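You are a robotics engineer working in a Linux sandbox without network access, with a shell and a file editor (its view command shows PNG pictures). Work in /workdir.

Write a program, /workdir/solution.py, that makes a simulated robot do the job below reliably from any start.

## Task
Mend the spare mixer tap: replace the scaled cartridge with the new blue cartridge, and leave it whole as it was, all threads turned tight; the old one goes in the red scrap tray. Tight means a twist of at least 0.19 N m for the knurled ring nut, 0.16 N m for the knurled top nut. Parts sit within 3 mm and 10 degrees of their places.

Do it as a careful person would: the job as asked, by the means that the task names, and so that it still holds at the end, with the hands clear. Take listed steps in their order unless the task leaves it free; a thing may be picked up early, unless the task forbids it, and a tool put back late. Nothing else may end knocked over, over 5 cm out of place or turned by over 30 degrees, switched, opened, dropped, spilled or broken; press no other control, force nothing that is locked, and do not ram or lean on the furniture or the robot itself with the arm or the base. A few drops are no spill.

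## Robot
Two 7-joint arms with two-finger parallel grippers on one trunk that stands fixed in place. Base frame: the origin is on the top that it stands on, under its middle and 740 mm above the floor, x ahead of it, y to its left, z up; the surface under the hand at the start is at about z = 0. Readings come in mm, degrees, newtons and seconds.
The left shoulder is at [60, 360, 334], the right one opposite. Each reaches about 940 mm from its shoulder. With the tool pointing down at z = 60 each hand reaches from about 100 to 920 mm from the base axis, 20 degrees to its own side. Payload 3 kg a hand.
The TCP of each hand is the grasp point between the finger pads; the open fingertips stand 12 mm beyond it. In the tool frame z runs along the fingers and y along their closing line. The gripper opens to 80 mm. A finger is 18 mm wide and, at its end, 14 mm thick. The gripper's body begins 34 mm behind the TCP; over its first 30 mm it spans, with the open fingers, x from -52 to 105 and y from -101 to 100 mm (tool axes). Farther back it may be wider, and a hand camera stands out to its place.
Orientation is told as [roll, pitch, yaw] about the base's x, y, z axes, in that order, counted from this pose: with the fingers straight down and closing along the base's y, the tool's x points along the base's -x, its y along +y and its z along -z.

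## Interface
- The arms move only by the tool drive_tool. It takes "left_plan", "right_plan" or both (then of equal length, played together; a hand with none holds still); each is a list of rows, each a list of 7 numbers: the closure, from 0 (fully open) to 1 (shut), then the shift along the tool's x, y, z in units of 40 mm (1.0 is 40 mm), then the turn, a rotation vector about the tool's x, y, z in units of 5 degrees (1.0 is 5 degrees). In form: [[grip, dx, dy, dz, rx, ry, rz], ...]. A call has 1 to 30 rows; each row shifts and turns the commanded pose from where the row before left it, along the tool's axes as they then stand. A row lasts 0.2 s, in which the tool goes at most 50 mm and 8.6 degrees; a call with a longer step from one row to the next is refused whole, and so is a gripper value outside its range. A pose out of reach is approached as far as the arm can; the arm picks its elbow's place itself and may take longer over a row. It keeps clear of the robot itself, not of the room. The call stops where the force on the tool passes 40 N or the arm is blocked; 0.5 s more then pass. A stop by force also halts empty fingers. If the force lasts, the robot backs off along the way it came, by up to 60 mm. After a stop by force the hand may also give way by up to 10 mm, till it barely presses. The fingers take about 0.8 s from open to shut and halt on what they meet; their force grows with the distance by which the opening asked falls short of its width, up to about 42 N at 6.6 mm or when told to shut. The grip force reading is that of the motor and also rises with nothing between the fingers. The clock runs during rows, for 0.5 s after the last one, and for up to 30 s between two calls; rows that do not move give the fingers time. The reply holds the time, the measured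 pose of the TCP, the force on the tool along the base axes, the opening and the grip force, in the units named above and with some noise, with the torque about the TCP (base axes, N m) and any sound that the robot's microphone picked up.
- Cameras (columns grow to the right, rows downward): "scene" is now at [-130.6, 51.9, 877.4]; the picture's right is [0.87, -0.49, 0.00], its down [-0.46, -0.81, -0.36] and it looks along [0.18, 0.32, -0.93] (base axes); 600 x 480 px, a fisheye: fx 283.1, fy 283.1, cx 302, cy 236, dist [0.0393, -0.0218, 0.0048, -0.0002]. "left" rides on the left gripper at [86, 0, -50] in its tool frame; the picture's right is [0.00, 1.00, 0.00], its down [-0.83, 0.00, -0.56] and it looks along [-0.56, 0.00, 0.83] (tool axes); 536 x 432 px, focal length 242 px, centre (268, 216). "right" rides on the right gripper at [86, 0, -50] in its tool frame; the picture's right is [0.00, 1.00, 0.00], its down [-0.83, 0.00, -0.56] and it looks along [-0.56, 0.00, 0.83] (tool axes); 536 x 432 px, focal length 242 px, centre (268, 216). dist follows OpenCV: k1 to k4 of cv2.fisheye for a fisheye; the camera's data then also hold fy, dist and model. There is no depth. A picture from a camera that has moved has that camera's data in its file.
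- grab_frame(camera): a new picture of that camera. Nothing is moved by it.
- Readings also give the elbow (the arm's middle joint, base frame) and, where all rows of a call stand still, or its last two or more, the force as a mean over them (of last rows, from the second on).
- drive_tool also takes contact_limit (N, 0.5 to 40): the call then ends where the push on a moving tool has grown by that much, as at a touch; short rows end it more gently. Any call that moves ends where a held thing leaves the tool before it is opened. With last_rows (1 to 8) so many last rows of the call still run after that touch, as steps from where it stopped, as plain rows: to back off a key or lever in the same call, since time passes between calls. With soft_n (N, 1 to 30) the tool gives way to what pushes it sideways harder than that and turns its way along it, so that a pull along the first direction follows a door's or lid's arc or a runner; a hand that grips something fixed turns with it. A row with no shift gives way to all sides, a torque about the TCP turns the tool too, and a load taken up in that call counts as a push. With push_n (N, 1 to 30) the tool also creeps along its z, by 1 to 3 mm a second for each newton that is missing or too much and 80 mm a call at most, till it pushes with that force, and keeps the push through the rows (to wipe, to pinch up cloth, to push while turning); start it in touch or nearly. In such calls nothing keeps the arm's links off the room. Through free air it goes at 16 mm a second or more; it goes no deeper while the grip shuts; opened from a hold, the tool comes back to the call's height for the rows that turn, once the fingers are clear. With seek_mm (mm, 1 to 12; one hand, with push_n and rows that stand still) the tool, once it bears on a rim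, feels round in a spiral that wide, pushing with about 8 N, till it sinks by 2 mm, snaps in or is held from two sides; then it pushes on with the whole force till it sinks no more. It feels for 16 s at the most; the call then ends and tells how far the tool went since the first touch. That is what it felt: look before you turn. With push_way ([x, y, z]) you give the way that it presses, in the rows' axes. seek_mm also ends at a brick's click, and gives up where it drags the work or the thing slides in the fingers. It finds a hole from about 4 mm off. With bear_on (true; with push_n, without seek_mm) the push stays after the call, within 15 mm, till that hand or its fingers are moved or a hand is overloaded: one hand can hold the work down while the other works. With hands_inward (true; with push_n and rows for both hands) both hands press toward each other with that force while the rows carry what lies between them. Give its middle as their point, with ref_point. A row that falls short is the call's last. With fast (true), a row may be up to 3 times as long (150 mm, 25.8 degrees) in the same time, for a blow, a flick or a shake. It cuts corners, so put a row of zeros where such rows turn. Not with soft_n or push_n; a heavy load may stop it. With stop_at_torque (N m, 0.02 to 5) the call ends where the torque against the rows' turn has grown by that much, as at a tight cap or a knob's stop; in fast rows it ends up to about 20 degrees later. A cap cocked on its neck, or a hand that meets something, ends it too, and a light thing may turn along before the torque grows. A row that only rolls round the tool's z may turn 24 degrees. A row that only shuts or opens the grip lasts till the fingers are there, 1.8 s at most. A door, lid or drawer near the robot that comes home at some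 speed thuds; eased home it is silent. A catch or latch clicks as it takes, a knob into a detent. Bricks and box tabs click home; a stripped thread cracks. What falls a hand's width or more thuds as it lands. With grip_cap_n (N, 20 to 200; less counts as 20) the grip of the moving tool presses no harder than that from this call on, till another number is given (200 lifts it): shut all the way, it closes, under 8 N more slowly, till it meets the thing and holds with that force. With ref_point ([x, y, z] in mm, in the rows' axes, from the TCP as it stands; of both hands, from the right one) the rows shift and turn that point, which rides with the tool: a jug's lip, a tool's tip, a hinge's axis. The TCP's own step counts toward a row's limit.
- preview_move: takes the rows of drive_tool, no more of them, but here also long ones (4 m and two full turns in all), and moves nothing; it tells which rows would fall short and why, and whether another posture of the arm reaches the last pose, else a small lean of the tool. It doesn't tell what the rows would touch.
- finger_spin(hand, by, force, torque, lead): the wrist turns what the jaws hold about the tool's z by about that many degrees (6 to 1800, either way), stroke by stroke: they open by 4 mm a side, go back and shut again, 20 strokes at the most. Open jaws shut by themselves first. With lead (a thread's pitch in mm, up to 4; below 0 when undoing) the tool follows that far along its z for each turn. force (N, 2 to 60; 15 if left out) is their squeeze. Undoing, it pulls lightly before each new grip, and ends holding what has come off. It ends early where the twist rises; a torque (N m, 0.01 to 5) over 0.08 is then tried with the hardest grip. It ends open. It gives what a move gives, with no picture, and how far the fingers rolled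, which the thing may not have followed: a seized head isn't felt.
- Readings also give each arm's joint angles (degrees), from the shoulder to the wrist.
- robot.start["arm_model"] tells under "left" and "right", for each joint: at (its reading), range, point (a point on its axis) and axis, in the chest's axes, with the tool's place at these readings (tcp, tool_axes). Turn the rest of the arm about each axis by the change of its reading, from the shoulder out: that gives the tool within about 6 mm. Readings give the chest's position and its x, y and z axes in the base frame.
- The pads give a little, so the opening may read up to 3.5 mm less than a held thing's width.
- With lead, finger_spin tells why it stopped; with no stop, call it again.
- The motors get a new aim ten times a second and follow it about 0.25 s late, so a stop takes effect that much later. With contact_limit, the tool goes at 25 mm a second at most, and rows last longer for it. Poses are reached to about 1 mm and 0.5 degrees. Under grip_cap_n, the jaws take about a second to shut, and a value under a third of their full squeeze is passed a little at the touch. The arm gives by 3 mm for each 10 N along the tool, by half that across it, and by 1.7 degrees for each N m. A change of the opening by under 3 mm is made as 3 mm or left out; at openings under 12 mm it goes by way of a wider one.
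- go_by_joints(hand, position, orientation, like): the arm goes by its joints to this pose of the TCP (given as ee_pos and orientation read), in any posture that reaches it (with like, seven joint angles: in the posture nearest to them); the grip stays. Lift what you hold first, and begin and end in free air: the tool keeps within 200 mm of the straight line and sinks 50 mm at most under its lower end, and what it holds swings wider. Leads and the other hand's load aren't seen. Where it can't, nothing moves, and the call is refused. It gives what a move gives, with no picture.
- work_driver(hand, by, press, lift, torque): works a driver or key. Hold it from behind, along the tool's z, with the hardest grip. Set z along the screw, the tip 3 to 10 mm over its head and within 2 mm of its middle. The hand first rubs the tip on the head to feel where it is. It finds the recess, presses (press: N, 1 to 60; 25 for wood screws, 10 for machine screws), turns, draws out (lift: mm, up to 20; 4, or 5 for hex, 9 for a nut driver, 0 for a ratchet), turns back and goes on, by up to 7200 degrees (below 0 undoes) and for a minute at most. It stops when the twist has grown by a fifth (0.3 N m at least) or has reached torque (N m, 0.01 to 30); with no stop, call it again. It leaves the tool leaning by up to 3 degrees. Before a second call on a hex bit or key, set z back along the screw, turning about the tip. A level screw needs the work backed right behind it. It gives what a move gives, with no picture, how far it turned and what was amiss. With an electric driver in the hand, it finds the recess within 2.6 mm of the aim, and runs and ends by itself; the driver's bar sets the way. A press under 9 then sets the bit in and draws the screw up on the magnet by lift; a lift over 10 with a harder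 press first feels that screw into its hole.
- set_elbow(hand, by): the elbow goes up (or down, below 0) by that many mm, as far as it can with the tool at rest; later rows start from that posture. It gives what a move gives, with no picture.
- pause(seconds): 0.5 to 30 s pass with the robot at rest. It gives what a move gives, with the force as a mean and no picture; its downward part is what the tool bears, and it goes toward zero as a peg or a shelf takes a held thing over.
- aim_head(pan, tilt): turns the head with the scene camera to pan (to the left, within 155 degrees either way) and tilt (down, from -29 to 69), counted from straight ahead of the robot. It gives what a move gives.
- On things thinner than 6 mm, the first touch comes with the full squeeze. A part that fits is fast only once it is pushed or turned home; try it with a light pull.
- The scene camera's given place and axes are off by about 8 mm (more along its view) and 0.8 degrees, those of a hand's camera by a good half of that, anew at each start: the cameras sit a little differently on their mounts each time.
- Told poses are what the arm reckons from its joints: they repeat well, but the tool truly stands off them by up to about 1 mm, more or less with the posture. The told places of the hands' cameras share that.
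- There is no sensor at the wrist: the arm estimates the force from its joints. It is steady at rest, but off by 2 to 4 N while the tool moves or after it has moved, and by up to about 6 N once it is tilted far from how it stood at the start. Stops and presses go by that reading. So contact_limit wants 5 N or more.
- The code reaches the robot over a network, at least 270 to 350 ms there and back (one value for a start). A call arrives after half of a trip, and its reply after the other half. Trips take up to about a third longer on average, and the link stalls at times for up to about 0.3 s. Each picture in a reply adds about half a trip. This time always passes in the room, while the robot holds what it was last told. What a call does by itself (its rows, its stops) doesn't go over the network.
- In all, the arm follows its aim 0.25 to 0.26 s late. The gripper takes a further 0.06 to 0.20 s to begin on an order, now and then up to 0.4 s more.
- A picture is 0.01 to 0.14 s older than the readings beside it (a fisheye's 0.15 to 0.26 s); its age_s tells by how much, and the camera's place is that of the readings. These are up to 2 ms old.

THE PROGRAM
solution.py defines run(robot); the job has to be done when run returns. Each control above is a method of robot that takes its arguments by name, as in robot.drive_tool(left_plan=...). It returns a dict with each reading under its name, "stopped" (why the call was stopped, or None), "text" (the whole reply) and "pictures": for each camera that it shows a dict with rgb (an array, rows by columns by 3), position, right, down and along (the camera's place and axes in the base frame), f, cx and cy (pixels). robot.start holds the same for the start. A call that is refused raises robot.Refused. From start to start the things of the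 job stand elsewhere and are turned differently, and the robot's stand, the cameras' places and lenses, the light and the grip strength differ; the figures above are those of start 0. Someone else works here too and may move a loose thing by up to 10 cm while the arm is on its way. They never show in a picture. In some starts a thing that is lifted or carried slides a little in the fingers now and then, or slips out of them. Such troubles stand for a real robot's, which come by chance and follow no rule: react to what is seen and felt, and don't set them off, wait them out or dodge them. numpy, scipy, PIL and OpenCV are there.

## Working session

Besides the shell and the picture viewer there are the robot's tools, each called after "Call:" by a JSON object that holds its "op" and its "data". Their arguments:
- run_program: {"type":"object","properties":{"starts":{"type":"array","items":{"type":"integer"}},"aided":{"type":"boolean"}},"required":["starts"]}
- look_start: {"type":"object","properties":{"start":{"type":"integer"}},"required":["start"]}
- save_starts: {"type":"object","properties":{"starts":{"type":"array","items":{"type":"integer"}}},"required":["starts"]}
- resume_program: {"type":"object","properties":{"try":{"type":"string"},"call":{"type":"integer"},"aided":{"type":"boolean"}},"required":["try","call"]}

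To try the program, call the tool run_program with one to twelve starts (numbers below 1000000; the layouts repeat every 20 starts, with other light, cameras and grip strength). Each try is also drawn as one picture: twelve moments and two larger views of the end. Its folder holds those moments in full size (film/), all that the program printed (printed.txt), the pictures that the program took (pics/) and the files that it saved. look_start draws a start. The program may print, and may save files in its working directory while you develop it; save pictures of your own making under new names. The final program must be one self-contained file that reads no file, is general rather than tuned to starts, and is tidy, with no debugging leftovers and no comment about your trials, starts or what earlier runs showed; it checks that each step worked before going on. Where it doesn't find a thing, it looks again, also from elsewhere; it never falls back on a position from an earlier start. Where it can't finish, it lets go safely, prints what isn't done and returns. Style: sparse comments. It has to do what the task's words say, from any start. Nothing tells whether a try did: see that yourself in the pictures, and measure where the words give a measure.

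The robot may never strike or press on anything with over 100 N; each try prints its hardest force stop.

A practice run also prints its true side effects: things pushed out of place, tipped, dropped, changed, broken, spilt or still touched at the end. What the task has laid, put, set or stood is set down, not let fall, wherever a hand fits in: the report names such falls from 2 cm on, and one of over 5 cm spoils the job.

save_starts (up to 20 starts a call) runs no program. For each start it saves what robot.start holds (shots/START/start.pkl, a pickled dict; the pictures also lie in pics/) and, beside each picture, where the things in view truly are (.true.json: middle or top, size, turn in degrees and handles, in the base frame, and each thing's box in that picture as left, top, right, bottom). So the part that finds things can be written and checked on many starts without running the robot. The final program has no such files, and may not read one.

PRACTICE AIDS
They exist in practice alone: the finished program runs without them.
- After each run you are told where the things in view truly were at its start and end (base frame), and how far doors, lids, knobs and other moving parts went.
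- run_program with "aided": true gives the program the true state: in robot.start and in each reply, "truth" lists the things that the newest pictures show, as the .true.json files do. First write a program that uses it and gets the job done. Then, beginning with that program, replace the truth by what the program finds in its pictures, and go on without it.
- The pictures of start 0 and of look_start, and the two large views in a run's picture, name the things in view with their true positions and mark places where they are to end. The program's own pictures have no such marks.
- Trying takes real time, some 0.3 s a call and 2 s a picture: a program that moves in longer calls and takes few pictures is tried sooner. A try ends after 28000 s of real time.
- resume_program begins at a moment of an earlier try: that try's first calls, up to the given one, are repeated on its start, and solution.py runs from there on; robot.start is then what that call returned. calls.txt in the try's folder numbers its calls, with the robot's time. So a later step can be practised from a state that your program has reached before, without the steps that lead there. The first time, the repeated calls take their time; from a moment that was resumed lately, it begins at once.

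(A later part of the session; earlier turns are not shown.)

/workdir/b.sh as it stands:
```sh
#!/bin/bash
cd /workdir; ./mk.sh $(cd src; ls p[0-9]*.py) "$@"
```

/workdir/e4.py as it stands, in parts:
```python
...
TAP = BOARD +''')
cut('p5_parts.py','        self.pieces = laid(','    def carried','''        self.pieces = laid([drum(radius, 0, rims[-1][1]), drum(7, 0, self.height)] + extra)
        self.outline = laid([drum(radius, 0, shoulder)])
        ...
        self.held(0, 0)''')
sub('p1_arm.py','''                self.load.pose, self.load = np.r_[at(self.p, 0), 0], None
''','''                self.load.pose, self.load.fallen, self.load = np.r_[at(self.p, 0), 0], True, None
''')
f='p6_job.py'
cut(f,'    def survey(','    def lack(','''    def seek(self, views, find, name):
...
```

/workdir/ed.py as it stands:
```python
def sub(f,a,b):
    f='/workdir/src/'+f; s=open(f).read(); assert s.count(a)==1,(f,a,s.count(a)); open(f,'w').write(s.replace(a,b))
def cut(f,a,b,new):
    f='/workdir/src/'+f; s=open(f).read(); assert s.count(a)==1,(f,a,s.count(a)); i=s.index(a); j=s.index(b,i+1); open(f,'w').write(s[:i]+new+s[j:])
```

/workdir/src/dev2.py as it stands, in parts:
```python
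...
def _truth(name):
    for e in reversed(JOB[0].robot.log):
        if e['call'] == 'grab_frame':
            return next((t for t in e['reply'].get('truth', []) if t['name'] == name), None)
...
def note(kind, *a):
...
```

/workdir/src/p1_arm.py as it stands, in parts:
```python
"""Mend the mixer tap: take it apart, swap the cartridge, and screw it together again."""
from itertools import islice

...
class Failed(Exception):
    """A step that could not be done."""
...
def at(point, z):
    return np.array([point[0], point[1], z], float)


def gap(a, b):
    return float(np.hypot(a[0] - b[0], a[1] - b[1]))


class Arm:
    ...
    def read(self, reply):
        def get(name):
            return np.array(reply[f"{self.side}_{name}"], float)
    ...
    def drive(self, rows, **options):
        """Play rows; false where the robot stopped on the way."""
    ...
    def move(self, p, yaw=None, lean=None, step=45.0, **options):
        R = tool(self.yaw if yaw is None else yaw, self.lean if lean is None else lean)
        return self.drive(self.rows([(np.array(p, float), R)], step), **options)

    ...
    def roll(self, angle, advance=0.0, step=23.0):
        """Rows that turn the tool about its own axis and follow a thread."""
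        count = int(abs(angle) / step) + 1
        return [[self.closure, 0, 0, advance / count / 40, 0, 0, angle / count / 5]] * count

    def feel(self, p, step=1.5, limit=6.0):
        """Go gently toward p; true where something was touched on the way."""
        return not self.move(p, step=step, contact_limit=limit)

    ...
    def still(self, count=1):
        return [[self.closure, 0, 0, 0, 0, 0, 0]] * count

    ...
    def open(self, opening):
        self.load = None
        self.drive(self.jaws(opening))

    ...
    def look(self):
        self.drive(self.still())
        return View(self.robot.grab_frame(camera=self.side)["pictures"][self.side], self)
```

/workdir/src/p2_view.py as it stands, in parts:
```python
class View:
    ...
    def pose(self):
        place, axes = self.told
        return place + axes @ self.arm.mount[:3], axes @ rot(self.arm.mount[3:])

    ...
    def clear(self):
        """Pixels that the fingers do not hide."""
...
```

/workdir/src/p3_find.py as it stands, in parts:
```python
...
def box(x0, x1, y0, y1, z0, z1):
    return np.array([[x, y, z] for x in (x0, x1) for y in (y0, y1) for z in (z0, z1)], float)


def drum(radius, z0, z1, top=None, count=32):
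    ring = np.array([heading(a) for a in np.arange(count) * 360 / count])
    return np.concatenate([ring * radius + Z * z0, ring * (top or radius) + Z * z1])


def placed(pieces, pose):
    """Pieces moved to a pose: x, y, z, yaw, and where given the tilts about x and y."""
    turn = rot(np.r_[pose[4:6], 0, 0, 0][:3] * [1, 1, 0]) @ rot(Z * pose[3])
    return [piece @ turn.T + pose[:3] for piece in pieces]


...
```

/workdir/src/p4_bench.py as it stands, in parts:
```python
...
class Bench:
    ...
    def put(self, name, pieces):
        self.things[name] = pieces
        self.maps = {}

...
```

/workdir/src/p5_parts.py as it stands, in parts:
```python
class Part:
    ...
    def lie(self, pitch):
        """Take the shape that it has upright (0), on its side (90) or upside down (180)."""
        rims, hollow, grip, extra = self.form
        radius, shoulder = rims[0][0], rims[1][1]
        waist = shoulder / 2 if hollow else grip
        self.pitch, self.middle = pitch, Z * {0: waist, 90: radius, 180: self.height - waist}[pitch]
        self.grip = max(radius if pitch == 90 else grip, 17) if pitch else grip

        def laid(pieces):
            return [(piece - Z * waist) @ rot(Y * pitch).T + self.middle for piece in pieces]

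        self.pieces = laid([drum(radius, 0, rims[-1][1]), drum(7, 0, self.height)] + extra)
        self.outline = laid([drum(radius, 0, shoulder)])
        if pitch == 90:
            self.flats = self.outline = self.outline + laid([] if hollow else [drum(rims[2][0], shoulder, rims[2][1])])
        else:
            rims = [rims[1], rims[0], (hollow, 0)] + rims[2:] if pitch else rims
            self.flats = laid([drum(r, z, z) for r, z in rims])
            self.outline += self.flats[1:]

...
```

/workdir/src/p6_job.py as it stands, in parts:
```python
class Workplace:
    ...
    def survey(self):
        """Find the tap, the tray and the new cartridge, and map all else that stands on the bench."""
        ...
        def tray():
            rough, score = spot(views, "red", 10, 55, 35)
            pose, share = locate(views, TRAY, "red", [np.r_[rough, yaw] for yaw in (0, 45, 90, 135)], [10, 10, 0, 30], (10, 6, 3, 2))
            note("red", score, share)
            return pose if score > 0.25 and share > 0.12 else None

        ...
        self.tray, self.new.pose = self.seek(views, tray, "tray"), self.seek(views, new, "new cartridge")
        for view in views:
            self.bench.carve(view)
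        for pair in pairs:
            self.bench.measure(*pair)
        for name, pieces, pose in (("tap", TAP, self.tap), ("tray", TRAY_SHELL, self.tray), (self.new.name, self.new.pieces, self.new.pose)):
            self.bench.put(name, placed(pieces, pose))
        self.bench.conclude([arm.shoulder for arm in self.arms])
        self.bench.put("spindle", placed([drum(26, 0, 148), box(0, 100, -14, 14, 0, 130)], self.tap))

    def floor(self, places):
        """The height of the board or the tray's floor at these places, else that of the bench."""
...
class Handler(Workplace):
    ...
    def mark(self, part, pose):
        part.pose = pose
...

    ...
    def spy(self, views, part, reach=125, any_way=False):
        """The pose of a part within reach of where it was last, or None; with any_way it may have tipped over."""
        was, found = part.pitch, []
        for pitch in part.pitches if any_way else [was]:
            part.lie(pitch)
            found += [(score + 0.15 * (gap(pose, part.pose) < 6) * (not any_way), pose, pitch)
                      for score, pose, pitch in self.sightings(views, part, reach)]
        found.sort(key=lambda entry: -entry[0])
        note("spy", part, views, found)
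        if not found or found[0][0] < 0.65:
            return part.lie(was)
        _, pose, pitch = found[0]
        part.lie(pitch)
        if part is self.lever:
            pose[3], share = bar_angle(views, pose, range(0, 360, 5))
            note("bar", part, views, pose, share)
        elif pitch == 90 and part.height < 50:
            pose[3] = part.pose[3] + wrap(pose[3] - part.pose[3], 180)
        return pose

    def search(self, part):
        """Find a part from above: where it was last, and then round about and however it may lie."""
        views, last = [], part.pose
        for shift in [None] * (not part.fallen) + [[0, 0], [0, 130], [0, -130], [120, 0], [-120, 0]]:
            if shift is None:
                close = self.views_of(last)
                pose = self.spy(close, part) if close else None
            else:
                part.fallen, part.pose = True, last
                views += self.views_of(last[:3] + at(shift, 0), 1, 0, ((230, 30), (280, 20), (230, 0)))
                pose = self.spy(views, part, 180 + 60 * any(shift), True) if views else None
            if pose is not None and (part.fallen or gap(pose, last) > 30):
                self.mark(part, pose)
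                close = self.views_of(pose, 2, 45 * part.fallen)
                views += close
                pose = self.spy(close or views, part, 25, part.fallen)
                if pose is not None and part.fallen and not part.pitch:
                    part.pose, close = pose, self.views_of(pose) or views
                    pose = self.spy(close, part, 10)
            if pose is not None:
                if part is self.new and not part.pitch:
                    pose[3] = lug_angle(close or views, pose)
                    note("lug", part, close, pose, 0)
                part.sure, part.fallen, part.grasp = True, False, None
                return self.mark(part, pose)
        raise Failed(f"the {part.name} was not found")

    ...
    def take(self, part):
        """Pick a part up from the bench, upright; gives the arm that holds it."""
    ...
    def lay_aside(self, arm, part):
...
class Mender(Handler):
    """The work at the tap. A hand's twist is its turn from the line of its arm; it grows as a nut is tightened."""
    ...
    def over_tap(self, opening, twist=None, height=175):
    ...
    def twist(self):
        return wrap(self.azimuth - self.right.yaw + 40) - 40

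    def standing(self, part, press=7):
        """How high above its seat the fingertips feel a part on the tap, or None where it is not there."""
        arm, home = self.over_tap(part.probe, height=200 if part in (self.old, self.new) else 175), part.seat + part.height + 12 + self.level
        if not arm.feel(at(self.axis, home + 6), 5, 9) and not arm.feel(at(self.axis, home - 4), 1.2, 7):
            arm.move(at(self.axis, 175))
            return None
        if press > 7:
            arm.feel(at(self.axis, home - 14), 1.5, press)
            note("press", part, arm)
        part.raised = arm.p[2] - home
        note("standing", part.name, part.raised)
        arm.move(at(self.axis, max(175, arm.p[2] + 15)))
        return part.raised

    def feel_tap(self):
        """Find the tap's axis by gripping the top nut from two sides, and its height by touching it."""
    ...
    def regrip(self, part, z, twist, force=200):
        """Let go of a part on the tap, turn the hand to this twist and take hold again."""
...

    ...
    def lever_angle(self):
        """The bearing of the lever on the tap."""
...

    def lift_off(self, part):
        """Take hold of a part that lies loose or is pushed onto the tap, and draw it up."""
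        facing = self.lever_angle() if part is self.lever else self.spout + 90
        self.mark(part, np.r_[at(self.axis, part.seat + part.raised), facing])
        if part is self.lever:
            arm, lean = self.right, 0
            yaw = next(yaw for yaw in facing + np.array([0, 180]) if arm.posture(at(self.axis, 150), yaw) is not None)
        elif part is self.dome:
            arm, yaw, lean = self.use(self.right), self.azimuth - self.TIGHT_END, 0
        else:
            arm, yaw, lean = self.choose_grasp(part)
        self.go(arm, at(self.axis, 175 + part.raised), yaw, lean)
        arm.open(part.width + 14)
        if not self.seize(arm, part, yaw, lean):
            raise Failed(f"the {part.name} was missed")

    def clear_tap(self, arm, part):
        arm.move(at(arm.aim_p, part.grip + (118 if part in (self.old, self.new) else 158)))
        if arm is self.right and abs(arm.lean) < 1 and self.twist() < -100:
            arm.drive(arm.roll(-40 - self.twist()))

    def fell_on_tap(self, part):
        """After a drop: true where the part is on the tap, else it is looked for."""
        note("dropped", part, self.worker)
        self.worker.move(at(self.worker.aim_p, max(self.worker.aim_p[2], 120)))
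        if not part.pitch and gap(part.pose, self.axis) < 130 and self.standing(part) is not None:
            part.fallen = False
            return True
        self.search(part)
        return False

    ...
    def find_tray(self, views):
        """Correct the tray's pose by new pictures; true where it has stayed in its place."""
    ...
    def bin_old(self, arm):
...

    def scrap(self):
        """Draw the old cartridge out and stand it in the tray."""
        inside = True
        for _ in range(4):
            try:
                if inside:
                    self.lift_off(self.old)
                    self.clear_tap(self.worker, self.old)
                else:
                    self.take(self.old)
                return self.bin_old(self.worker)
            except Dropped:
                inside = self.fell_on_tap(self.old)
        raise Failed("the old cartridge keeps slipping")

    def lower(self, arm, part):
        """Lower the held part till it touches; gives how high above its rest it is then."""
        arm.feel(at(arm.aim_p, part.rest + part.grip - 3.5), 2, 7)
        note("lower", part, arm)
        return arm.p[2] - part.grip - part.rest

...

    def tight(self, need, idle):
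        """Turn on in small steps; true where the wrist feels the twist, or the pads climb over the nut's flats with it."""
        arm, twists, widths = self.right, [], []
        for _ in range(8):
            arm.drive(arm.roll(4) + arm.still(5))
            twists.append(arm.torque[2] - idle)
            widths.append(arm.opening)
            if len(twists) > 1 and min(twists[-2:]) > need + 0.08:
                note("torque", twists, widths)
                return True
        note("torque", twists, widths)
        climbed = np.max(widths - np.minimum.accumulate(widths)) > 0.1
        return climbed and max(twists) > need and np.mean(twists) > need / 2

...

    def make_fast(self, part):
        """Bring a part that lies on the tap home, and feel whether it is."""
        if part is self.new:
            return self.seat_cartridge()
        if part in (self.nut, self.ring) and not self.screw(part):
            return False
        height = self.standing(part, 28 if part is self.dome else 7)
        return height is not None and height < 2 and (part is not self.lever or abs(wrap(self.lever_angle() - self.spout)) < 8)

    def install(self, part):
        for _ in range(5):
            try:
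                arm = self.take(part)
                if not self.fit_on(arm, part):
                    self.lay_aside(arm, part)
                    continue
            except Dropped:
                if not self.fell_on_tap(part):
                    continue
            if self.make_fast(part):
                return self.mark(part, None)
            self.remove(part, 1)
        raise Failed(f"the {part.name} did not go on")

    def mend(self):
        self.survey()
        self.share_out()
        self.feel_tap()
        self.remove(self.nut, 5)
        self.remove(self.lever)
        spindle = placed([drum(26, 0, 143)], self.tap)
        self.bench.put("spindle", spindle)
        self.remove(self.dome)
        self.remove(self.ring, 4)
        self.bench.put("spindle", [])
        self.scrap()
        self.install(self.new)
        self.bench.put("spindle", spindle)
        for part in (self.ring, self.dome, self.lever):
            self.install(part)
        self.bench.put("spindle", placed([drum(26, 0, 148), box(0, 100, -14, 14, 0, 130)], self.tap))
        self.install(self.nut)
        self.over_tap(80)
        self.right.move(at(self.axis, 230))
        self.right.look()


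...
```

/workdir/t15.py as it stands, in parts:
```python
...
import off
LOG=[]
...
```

```bash
cd /workdir; cat > src/x7.py <<'E'


def _yaw(self, tag):
    arm = self.right
    arm.open(60); arm.move(at(self.axis, 200)); arm.look()
    note("yaw", tag, str(_truth('knurled top nut')))
def _steps(self, tag, n, step):
    arm, T, W = self.right, [], []
    for _ in range(n):
        arm.drive(arm.roll(step) + arm.still(2)); T.append(arm.torque[2]); W.append(arm.opening)
    note(tag, str(T), str(W))
def _stops(self, tag, limits, step):
    arm, out = self.right, []
    for limit in limits:
        q, t = arm.q[6], arm.torque[2]
        ok = arm.drive(arm.roll(35, 0, step), stop_at_torque=limit)
        out.append((limit, 'free' if ok else round(float(arm.q[6] - q)), round(float(arm.torque[2] - t), 2)))
    note(tag, str(out))
def _mend(self):
    self.survey(); self.feel_tap(); nut, arm = self.nut, self.right
    _yaw(self, "built")
    self.regrip(nut, 147.3, 92); _steps(self, "loose0", 16, -1.5)
    arm.drive(arm.roll(-120, -0.3))
    _yaw(self, "loosened")
    self.regrip(nut, 147.3, -172); _stops(self, "freestops", (0.15, 0.2, 0.25), 3)
    arm.drive(arm.roll(120, 0.3, 8))
    _yaw(self, "tightened")
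    self.regrip(nut, 147.3, -172); arm.drive(arm.roll(10)); _stops(self, "stops", (0.15, 0.2, 0.25, 0.3, 0.35, 0.45), 3)
    _yaw(self, "again")
    self.regrip(nut, 147.3, -172); _steps(self, "fwd", 18, 2); arm.drive(arm.roll(100, 0, 23))
    _yaw(self, "fast")
    self.regrip(nut, 147.3, 92); _steps(self, "loose1", 24, -1.5)
    _yaw(self, "end")
Mender.mend = _mend
E
./b.sh dev1.py dev2.py x7.py
```

```text
1760 ../solution.py
```

Call:
{"op": "run_program", "data": {"starts": [75,49], "aided": true}}

```text
start 75: the program ran to its end; ended at 285 s after 188 calls; force stops 0; side effects: none; picture: runs/032_start75/film.png
truly, at the start (base frame, mm): blue cartridge middle [332.0, 225.0, 36.0], turned -28.0 degrees; loose chrome lever middle [282.0, 135.0, 125.0], turned -90.0 degrees; chrome dome middle [282.0, 95.0, 103.0], turned -90.0 degrees; knurled top nut middle [282.0, 95.0, 141.0], turned -90.0 degrees; mend scrap top [282.0, 335.0, 4.0], turned -90.0 degrees; tap leaflet middle [612.0, 122.0, 133.0], turned -90.0 degrees; vent tube middle [462.0, -43.0, 51.0], turned 90.0 degrees; vent tube middle [462.0, -105.0, 51.0], turned 90.0 degrees; pan support middle [347.0, 650.0, 22.0], turned -70.0 degrees; green baby bottle middle [357.0, -50.0, 55.0], turned -70.0 degrees; vent tube middle [462.0, -167.0, 51.0], turned 90.0 degrees; vent stand middle [462.0, -105.0, 23.0], turned -90.0 degrees
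truly, at the end (base frame, mm): blue cartridge middle [332.0, 225.0, 36.0], turned -28.0 degrees; loose chrome lever middle [282.0, 135.0, 125.0], turned -91.0 degrees; chrome dome middle [282.0, 95.0, 103.0], turned -90.0 degrees; knurled top nut middle [282.0, 95.0, 141.0], turned -104.0 degrees; mend scrap top [282.0, 335.0, 4.0], turned -90.0 degrees; yellow hood middle [247.0, -43.0, 23.0], turned 90.0 degrees; green baby bottle middle [357.0, -50.0, 55.0], turned -70.0 degrees; vent tube middle [462.0, -43.0, 51.0], turned 90.0 degrees; yellow baby bottle middle [357.0, -133.0, 55.0], turned -50.0 degrees; pink collar middle [247.0, -121.0, 10.0], turned 90.0 degrees; vent tube middle [462.0, -105.0, 51.0], turned 90.0 degrees; red scrap tray middle [282.0, 335.0, 13.0], turned -90.0 degrees; vent stand middle [462.0, -105.0, 23.0], turned -90.0 degrees; vent tube middle [462.0, -167.0, 51.0], turned 90.0 degrees; tap leaflet middle [612.0, 122.0, 133.0], turned -90.0 degrees; teat middle [247.0, -199.0, 19.0], turned 90.0 degrees

start 49: the program ran to its end; ended at 282 s after 189 calls; force stops 0; side effects: none; picture: runs/032_start49/film.png
truly, at the start (base frame, mm): blue cartridge middle [140.0, 72.0, 36.0], turned -87.0 degrees; loose chrome lever middle [282.0, 85.0, 125.0], turned -90.0 degrees; chrome dome middle [282.0, 45.0, 103.0], turned -90.0 degrees; knurled top nut middle [282.0, 45.0, 141.0], turned -90.0 degrees; mend scrap top [282.0, 285.0, 4.0], turned -90.0 degrees; vent tube middle [462.0, -93.0, 51.0], turned 90.0 degrees; vent tube middle [462.0, -155.0, 51.0], turned 90.0 degrees; vent tube middle [462.0, -217.0, 51.0], turned 90.0 degrees; green baby bottle middle [357.0, -100.0, 55.0], turned -70.0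 degrees; pan support middle [347.0, 600.0, 22.0], turned -70.0 degrees; vent stand middle [462.0, -155.0, 23.0], turned -90.0 degrees; yellow baby bottle middle [357.0, -183.0, 55.0], turned -50.0 degrees; tap leaflet middle [567.0, 177.0, 133.0], turned -105.0 degrees; red scrap tray middle [282.0, 285.0, 13.0], turned -90.0 degrees; yellow hood middle [247.0, -93.0, 23.0], turned 90.0 degrees
truly, at the end (base frame, mm): blue cartridge middle [140.0, 72.0, 36.0], turned -87.0 degrees; loose chrome lever middle [282.0, 84.0, 125.0], turned -91.0 degrees; chrome dome middle [282.0, 45.0, 103.0], turned -90.0 degrees; knurled top nut middle [282.0, 45.0, 141.0], turned -105.0 degrees; mend scrap top [282.0, 285.0, 4.0], turned -90.0 degrees; yellow hood middle [247.0, -93.0, 23.0], turned 90.0 degrees; green baby bottle middle [357.0, -100.0, 55.0], turned -70.0 degrees; vent tube middle [462.0, -93.0, 51.0], turned 90.0 degrees; yellow baby bottle middle [357.0, -183.0, 55.0], turned -50.0 degrees; pink collar middle [247.0, -171.0, 10.0], turned 90.0 degrees; vent tube middle [462.0, -155.0, 51.0], turned 90.0 degrees; red scrap tray middle [282.0, 285.0, 13.0], turned -90.0 degrees; vent stand middle [462.0, -155.0, 23.0], turned -90.0 degrees; tap leaflet middle [567.0, 177.0, 133.0], turned -105.0 degrees; vent tube middle [462.0, -217.0, 51.0], turned 90.0 degrees; teat middle [247.0, -249.0, 19.0], turned 90.0 degrees
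```

```bash
cd /workdir; for d in runs/032*; do cat $d/printed.txt; sed 's/np.float64//g; s/[()]//g' $d/notes.txt | cut -c1-420 | tail -n +5; done
```

```text
79 axis [ 0.29  0.96 -0.02]
83 yaw built {'name': 'knurled top nut', 'centre': [282.0, 45.0, 141.0], 'size': [24.0, 24.0, 15.0], 'yaw': -90.0, 'tilt': 0, 'foot_top_z': [133.0, 148.0]}
103 loose0 [-0.06, -0.05, -0.05, -0.01, -0.02, -0.03, 0.01, -0.05, -0.02, -0.03, 0.0, -0.03, 0.05, 0.04, 0.05, 0.01] [22.8, 22.8, 22.8, 22.8, 22.8, 22.8, 22.8, 22.8, 22.8, 22.8, 22.8, 22.8, 22.8, 22.8, 22.8, 22.8]
108 yaw loosened {'name': 'knurled top nut', 'centre': [282.0, 45.0, 141.0], 'size': [24.0, 24.0, 15.0], 'yaw': 54.0, 'tilt': 0, 'foot_top_z': [133.0, 149.0]}
115 freestops [0.15, 'free', -0.07, 0.2, 'free', 0.08, 0.25, 'free', -0.22]
120 yaw tightened {'name': 'knurled top nut', 'centre': [282.0, 45.0, 141.0], 'size': [24.0, 24.0, 15.0], 'yaw': -105.0, 'tilt': 0, 'foot_top_z': [133.0, 148.0]}
130 stops [0.15, 3, -0.12, 0.2, 0, -0.12, 0.25, 0, 0.04, 0.3, 2, -0.01, 0.35, 25, 0.06, 0.45, 'free', 0.31]
134 yaw again {'name': 'knurled top nut', 'centre': [282.0, 45.0, 141.0], 'size': [24.0, 24.0, 15.0], 'yaw': -106.0, 'tilt': 0, 'foot_top_z': [133.0, 148.0]}
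154 fwd [0.03, 0.11, 0.1, 0.08, 0.19, 0.24, 0.11, 0.16, 0.11, 0.1, 0.11, 0.08, 0.08, 0.19, 0.17, 0.09, 0.07, 0.08] [22.8, 22.8, 22.8, 22.8, 22.8, 22.8, 22.8, 22.8, 22.8, 22.8, 23.1, 23.1, 23.1, 23.1, 23.1, 23.1, 22.8, 22.8]
159 yaw fast {'name': 'knurled top nut', 'centre': [282.0, 45.0, 141.0], 'size': [24.0, 24.0, 15.0], 'yaw': -108.0, 'tilt': 0, 'foot_top_z': [133.0, 148.0]}
185 loose1 [-0.06, -0.04, -0.01, 0.01, -0.03, -0.04, -0.1, -0.2, -0.16, -0.15, -0.3, -0.34, -0.22, -0.22, -0.23, -0.18, -0.22, -0.2, -0.24, -0.2, -0.18, -0.11, -0.15, -0.12] [23.1, 22.8, 22.8, 22.8, 22.8, 22.8, 22.8, 22.8, 22.8, 22.8, 22.8, 22.8, 22.8, 22.8, 22.8, 22.8, 23.1, 23.1, 23.1, 23.1, 23.1, 23.1, 23.1, 22.8]
189 yaw end {'name': 'knurled top nut', 'centre': [282.0, 45.0, 141.0], 'size': [24.0, 24.0, 15.0], 'yaw': -105.0, 'tilt': 0, 'foot_top_z': [133.0, 148.0]}
80 axis [-0.52  0.43  0.01]
84 yaw built {'name': 'knurled top nut', 'centre': [282.0, 95.0, 141.0], 'size': [24.0, 24.0, 15.0], 'yaw': -90.0, 'tilt': 0, 'foot_top_z': [133.0, 148.0]}
102 loose0 [-0.02, -0.01, -0.06, -0.03, 0.0, -0.02, 0.06, 0.09, 0.05, 0.05, -0.01, -0.01, 0.02, 0.06, 0.14, 0.14] [22.9, 22.9, 22.9, 22.9, 22.9, 22.9, 22.9, 22.9, 22.9, 22.9, 22.9, 22.9, 22.9, 22.9, 22.9, 22.9]
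107 yaw loosened {'name': 'knurled top nut', 'centre': [282.0, 95.0, 141.0], 'size': [24.0, 24.0, 15.0], 'yaw': 54.0, 'tilt': 0, 'foot_top_z': [133.0, 149.0]}
114 freestops [0.15, 'free', 0.0, 0.2, 'free', 0.01, 0.25, 'free', 0.0]
119 yaw tightened {'name': 'knurled top nut', 'centre': [282.0, 95.0, 141.0], 'size': [24.0, 24.0, 15.0], 'yaw': -104.0, 'tilt': 0, 'foot_top_z': [133.0, 148.0]}
129 stops [0.15, 1, -0.2, 0.2, 0, -0.02, 0.25, 1, 0.18, 0.3, 1, -0.24, 0.35, 2, 0.08, 0.45, 'free', 0.26]
133 yaw again {'name': 'knurled top nut', 'centre': [282.0, 95.0, 141.0], 'size': [24.0, 24.0, 15.0], 'yaw': -105.0, 'tilt': 0, 'foot_top_z': [133.0, 148.0]}
153 fwd [0.02, 0.1, 0.04, 0.19, 0.14, 0.27, 0.39, 0.28, 0.36, 0.23, 0.23, 0.13, 0.17, 0.29, 0.2, 0.23, 0.11, 0.18] [22.9, 22.9, 22.9, 22.9, 22.9, 22.9, 22.9, 22.9, 22.9, 22.9, 22.9, 23.1, 23.1, 23.1, 23.1, 23.1, 22.9, 22.9]
158 yaw fast {'name': 'knurled top nut', 'centre': [282.0, 95.0, 141.0], 'size': [24.0, 24.0, 15.0], 'yaw': -107.0, 'tilt': 0, 'foot_top_z': [133.0, 148.0]}
184 loose1 [-0.08, 0.01, -0.06, 0.04, 0.0, -0.03, -0.08, -0.01, -0.01, -0.08, -0.08, -0.02, -0.1, -0.18, -0.12, -0.14, -0.11, -0.09, -0.12, 0.0, -0.07, -0.05, -0.09, -0.08] [22.9, 22.9, 22.9, 22.9, 22.9, 22.9, 22.9, 22.9, 22.9, 22.9, 22.9, 22.9, 22.9, 22.9, 22.9, 23.1, 23.1, 23.1, 23.1, 23.1, 23.1, 23.1, 22.9, 22.9]
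188 yaw end {'name': 'knurled top nut', 'centre': [282.0, 95.0, 141.0], 'size': [24.0, 24.0, 15.0], 'yaw': -104.0, 'tilt': 0, 'foot_top_z': [133.0, 148.0]}
```

```bash
cd /workdir
cat > e5.py <<'E'
from ed import *
f='p6_job.py'
cut(f,'''        arm, home = self.over_tap(part.probe''','''        note("standing", part.name''','''        arm = self.over_tap(part.probe, height=200 if part in (self.old, self.new) else 175)
        home = part.seat + part.height + 12 + self.level
        if not arm.feel(at(self.axis, home + 6), 5, 9):
            arm.feel(at(self.axis, home - 4), 1.2, 7)
        if arm.p[2] < home - 2.5:
            arm.move(at(self.axis, 175))
            return None
        if press > 7:
            arm.feel(at(self.axis, home - 14), 1.5, press)
            note("press", part, arm)
        part.raised = arm.p[2] - home
''')
cut(f,'    def tight(self, need, idle):','    def make_fast(','''    def resists(self, twist):
        """Turn on slowly, three times; true where the nut stops the hand with this twist more often than not."""
        arm = self.right
        stops = [not arm.drive(arm.roll(33, 0, 3), stop_at_torque=twist) for _ in range(3)]
        note("torque", str(stops), self.twist())
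        return sum(stops) >= 2

    def screw(self, part):
        """Run a nut down briskly, then slowly till it proves tight in two grips running."""
        pitch, strokes, angle, lowest, force, need = (1.0, 5, 264, 147.3, 200, 0.16) if part is self.nut else (1.5, 4, 240, 111.8, 28, 0.19)
        arm, z, proofs = self.over_tap(part.width + 12), part.rest + part.grip, 0
        for stroke in range(strokes):
            self.regrip(part, z, self.LOOSE_END, force)
            if stroke == 0:
                arm.move(arm.aim_p - Z * 1.5)
            arm.drive(arm.roll(angle, pitch * angle / 360) + arm.still(2))
            z = max(z - pitch * angle / 360, lowest)
        for _ in range(7):
            self.regrip(part, lowest, self.LOOSE_END, force)
            watch = {"stop_at_torque": 0.35} if part is self.ring else {}
            arm.drive(arm.roll(160, 0.3 * pitch, 6 if watch else 10), **watch)
            proofs = proofs + 1 if self.resists(need + 0.1) else 0
            if proofs == 2:
                break
        arm.open(part.width + 12)
        return proofs == 2

''')
E
python3 e5.py; ./b.sh dev1.py dev2.py; python3 drops.py
```

```text
1717 ../solution.py
```

View /workdir/v/a.png

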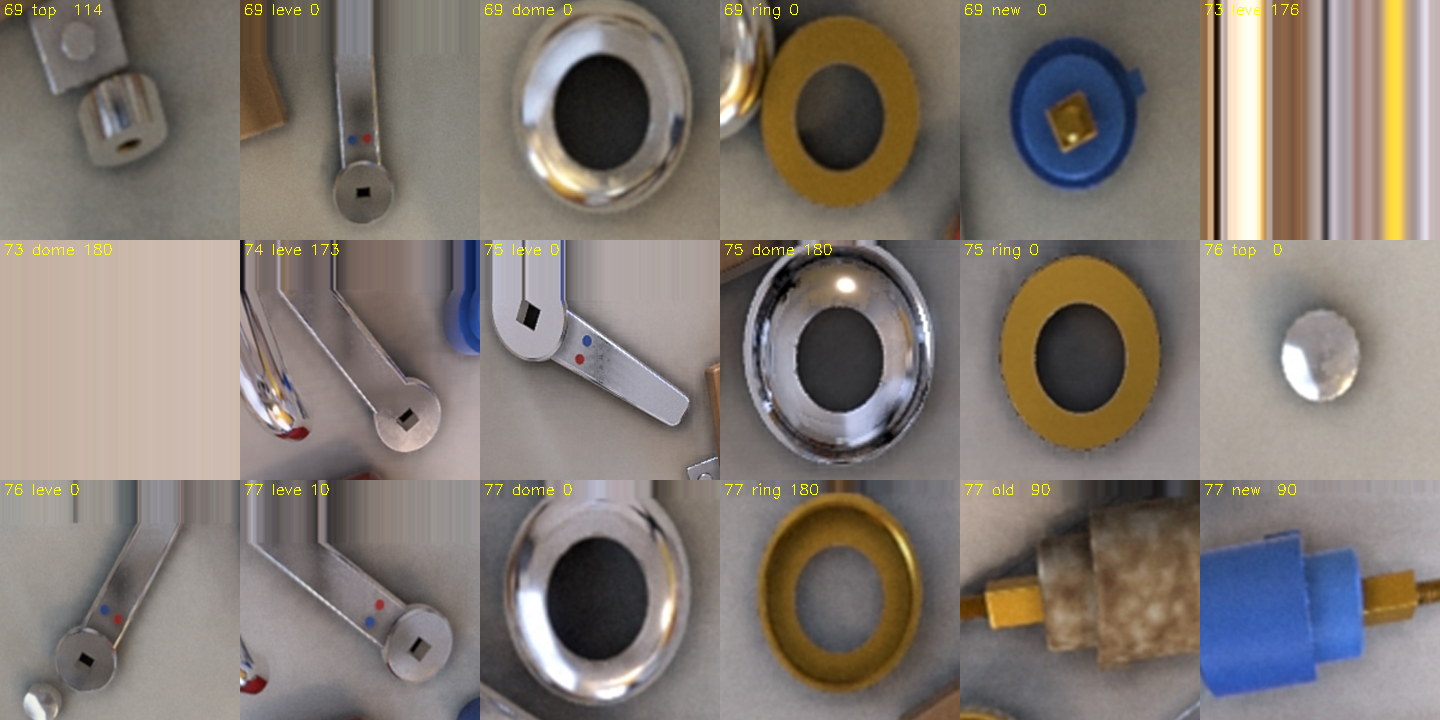

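```bash
cd /workdir; cat > e6.py <<'E'
from ed import *
f='p6_job.py'
cut(f,'    def scrap(self):','    def lower(','''    def binned(self):
        return self.old.pose is not None and self.floor(self.old.pose[:3]) == 4

    def scrap(self, inside=True):
        """Draw the old cartridge out, or take it from where it lies, and set it down in the tray."""
        for _ in range(4):
            try:
                if inside:
                    self.lift_off(self.old)
                    self.clear_tap(self.worker, self.old)
                else:
                    self.take(self.old)
                return self.bin_old(self.worker)
            except Dropped:
                inside = self.fell_on_tap(self.old)
            except Failed:
                if self.binned():
                    return
                raise
        raise Failed("the old cartridge keeps slipping")

    def check_tray(self):
        """See that the old cartridge is still in the tray."""
        self.find_tray(self.search(self.old))
        if not self.binned():
            self.scrap(False)

''')
sub(f,'''                return self.mark(part, pose)
        raise Failed(f"the {part.name} was not found")''','''                self.mark(part, pose)
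                return close or views
        raise Failed(f"the {part.name} was not found")''')
sub(f,'"""Find a part from above: where it was last, and then round about and however it may lie."""','"""Find a part from above: where it was last, and then round about and however it may lie; gives the views."""')
s=open('/workdir/src/'+f).read(); i=s.index('    def mend(self):')
s=s[:i]+'''    def chart_tap(self, part, on):
        """Keep the map of the tap in step with what is on it."""
        rank = (self.old, self.new, self.ring, self.dome, self.lever, self.nut).index(part) + on
        pieces = [drum(26, 0, 148), box(0, 100, -14, 14, 0, 130)] if rank > 4 else [drum(26, 0, 143)]
        self.bench.put("spindle", placed(pieces, self.tap) if rank > 2 or part is self.new and on else [])

    def steps(self):
        yield "finding the things of the job", self.survey
        yield "choosing places for the parts", self.share_out
        yield "feeling the tap", self.feel_tap
        for part, strokes in ((self.nut, 5), (self.lever, 0), (self.dome, 0), (self.ring, 4)):
            yield f"taking off the {part.name}", partial(self.remove, part, strokes)
        yield "putting the old cartridge in the tray", self.scrap
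        for part in (self.new, self.ring, self.dome, self.lever, self.nut):
            yield f"fitting the {part.name}", partial(self.install, part)
        yield "checking the tray", self.check_tray

    def withdraw(self):
        """Set down what is still held, and lift the open hand clear."""
        arm = self.worker
        if arm.load:
            with suppress(Failed, self.robot.Refused):
                self.lay_aside(arm, arm.load)
        with suppress(Failed, self.robot.Refused):
            if arm.load:
                arm.feel(at(arm.aim_p, 5), 3, 7)
        with suppress(Failed, self.robot.Refused):
            arm.open(min(arm.opening + 12, 80))
            arm.move(at(arm.aim_p, max(arm.aim_p[2], 220)))


def run(robot):
    mender = Mender(robot)
    steps = list(mender.steps())
    try:
        while steps:
            steps[0][1]()
            steps.pop(0)
        print("The tap is mended.")
    except (Failed, robot.Refused) as trouble:
        print(f"Stopped: {trouble}. Not done:", "; ".join(name for name, _ in steps))
    finally:
        mender.withdraw()
'''
open('/workdir/src/'+f,'w').write(s)
sub('p1_arm.py','from itertools import islice','from contextlib import suppress\nfrom functools import partial\nfrom itertools import islice')
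# map of the tap
cut(f,'    def chart_tap(self, part, on):','    def steps(','')
sub(f,'''        self.bench.put("spindle", placed([drum(26, 0, 148), box(0, 100, -14, 14, 0, 130)], self.tap))

    def floor''','''        self.chart_tap(self.nut)

    def chart_tap(self, top):
        """Map the tap with all its parts up to this one."""
        pieces = [drum(26, 0, 148), box(0, 100, -14, 14, 0, 130)] if top in (self.nut, self.lever) else [drum(26, 0, 143)]
        self.bench.put("spindle", placed(pieces, self.tap) if top else [])

    def floor''')
sub(f,'''    def clear_tap(self, arm, part):
''','''    def clear_tap(self, arm, part):
        self.chart_tap({self.nut: self.lever, self.lever: self.dome, self.dome: self.ring, self.ring: self.new}.get(part))
''')
sub(f,'''        facing = self.lever_angle() if part is self.lever else self.spout + 90
''','''        facing = self.lever_angle() if part is self.lever else self.spout + 90
        if part in (self.old, self.new):
            self.chart_tap(None)
''')
sub(f,'''            if self.make_fast(part):
                return self.mark(part, None)''','''            self.chart_tap(part)
            if self.make_fast(part):
                return self.mark(part, None)''')
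sub(f,'''            part.fallen = False
            return True''','''            part.fallen = False
            self.chart_tap(part)
            return True''')
sub('p5_parts.py','''laid([] if hollow else [drum(rims[2][0], shoulder, rims[2][1])])''','''laid([] if hollow else [drum(rims[2][0], shoulder, rims[2][1]), drum(4.8, rims[2][1], 61)])''')
E
python3 e6.py; ./b.sh dev1.py dev2.py; python3 t15.py
```

```text
1751 ../solution.py
69 top nut 114 180 0.88p0d1 0.86p180d1 0.73p90d3 0.59p90d118 1.1s
69 top nut 114 50 0.88p180d1 0.82p0d6 0.76p90d4 0.46p0d24 0.2s
69 lever 0 180 0.96p0d39 0.38p0d5 0.38p0d59 0.37p0d47 0.6s
69 lever 0 50 0.99p0d39 0.39p0d5 0.39p0d55 0.36p0d53 0.2s
69 dome 0 180 1.32p0d2 0.92p180d2 0.71p0d228 0.70p180d222 1.1s
69 dome 0 50 1.25p0d2 0.87p180d3 0.51p90d14 0.48p90d0 0.3s
69 ring nut 0 180 1.55p0d0 0.97p180d0 0.83p0d53 0.60p90d133 1.2s
69 ring nut 0 50 1.56p0d0 0.96p180d0 0.85p0d53 0.62p180d53 0.2s
69 new cartridge 0 180 1.38p0d2 0.55p90d34 2.1s
69 new cartridge 0 50 1.37p0d2 0.57p90d34 0.46p90d33 0.6s
73 lever 176 180 0.78p0d108 0.62p0d145 0.51p0d46 0.44p0d160 0.3s
73 dome 180 180 1.30p180d1 1.03p0d5 0.86p0d198 0.78p0d10 0.8s
74 lever 173 180 0.77p0d41 0.37p0d60 0.35p0d94 0.6s
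74 lever 173 50 0.73p0d41 0.49p0d33 0.47p0d28 0.37p0d19 0.2s
75 lever 0 180 1.06p0d40 0.50p0d185 0.50p0d115 0.40p0d154 0.6s
75 lever 0 50 1.30p0d40 0.45p0d44 0.39p0d31 0.38p0d35 0.2s
75 dome 180 180 1.55p180d0 0.96p0d2 0.57p90d41 0.53p90d51 1.2s
75 dome 180 50 1.49p180d1 1.12p0d2 0.66p90d1 0.64p90d40 0.3s
75 ring nut 0 180 1.69p0d0 0.98p180d0 0.57p90d158 0.56p90d184 1.2s
75 ring nut 0 50 1.67p0d0 0.94p180d0 0.43p90d32 0.38p90d22 0.3s
76 top nut 0 180 1.56p0d1 0.97p180d1 0.67p90d3 0.50p90d193 0.9s
76 top nut 0 50 1.50p0d1 0.99p180d1 0.75p90d3 0.28p90d19 0.2s
76 lever 0 180 0.96p0d38 0.49p0d111 0.31p0d50 0.28p0d123 0.6s
76 lever 0 50 0.92p0d38 0.43p0d4 0.33p0d51 0.31p0d45 0.2s
77 lever 10 180 0.98p0d41 0.58p0d71 0.43p0d109 0.32p0d110 0.6s
77 lever 10 50 1.04p0d41 0.45p0d55 0.40p0d10 0.39p0d6 0.2s
77 dome 0 180 1.38p0d1 1.04p180d1 0.50p90d128 0.49p90d123 1.2s
77 dome 0 50 1.35p0d1 1.00p180d1 0.58p90d49 0.49p90d13 0.3s
77 ring nut 180 180 1.29p0d1 1.22p180d0 0.62p90d33 0.57p90d120 1.5s
77 ring nut 180 50 1.36p0d1 1.23p180d0 0.74p90d32 0.63p90d29 0.3s
77 old cartridge 90 180 0.73p90d14 0.47p0d20 0.46p90d88 0.46p90d89 2.6s
77 old cartridge 90 50 0.78p90d14 0.70p0d53 0.55p90d33 0.52p0d20 0.7s
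77 new cartridge 90 180 0.79p90d14 0.71p90d38 0.52p0d21 2.1s
77 new cartridge 90 50 1.00p90d14 0.81p90d38 0.60p90d42 0.53p0d21 0.7s
```

```bash
cd /workdir; python3 - <<'E'
from ed import *
f='p6_job.py'
sub(f,'''            found += [(score + 0.15 * (gap(pose, part.pose) < 6) * (not any_way), pose, pitch)
''','''            faint = 0.25 * (part is self.ring and pitch == 180)
            found += [(score + faint + 0.15 * (gap(pose, part.pose) < 6) * (not any_way), pose, pitch)
''')
E
./b.sh dev1.py dev2.py
```

```text
1752 ../solution.py
```

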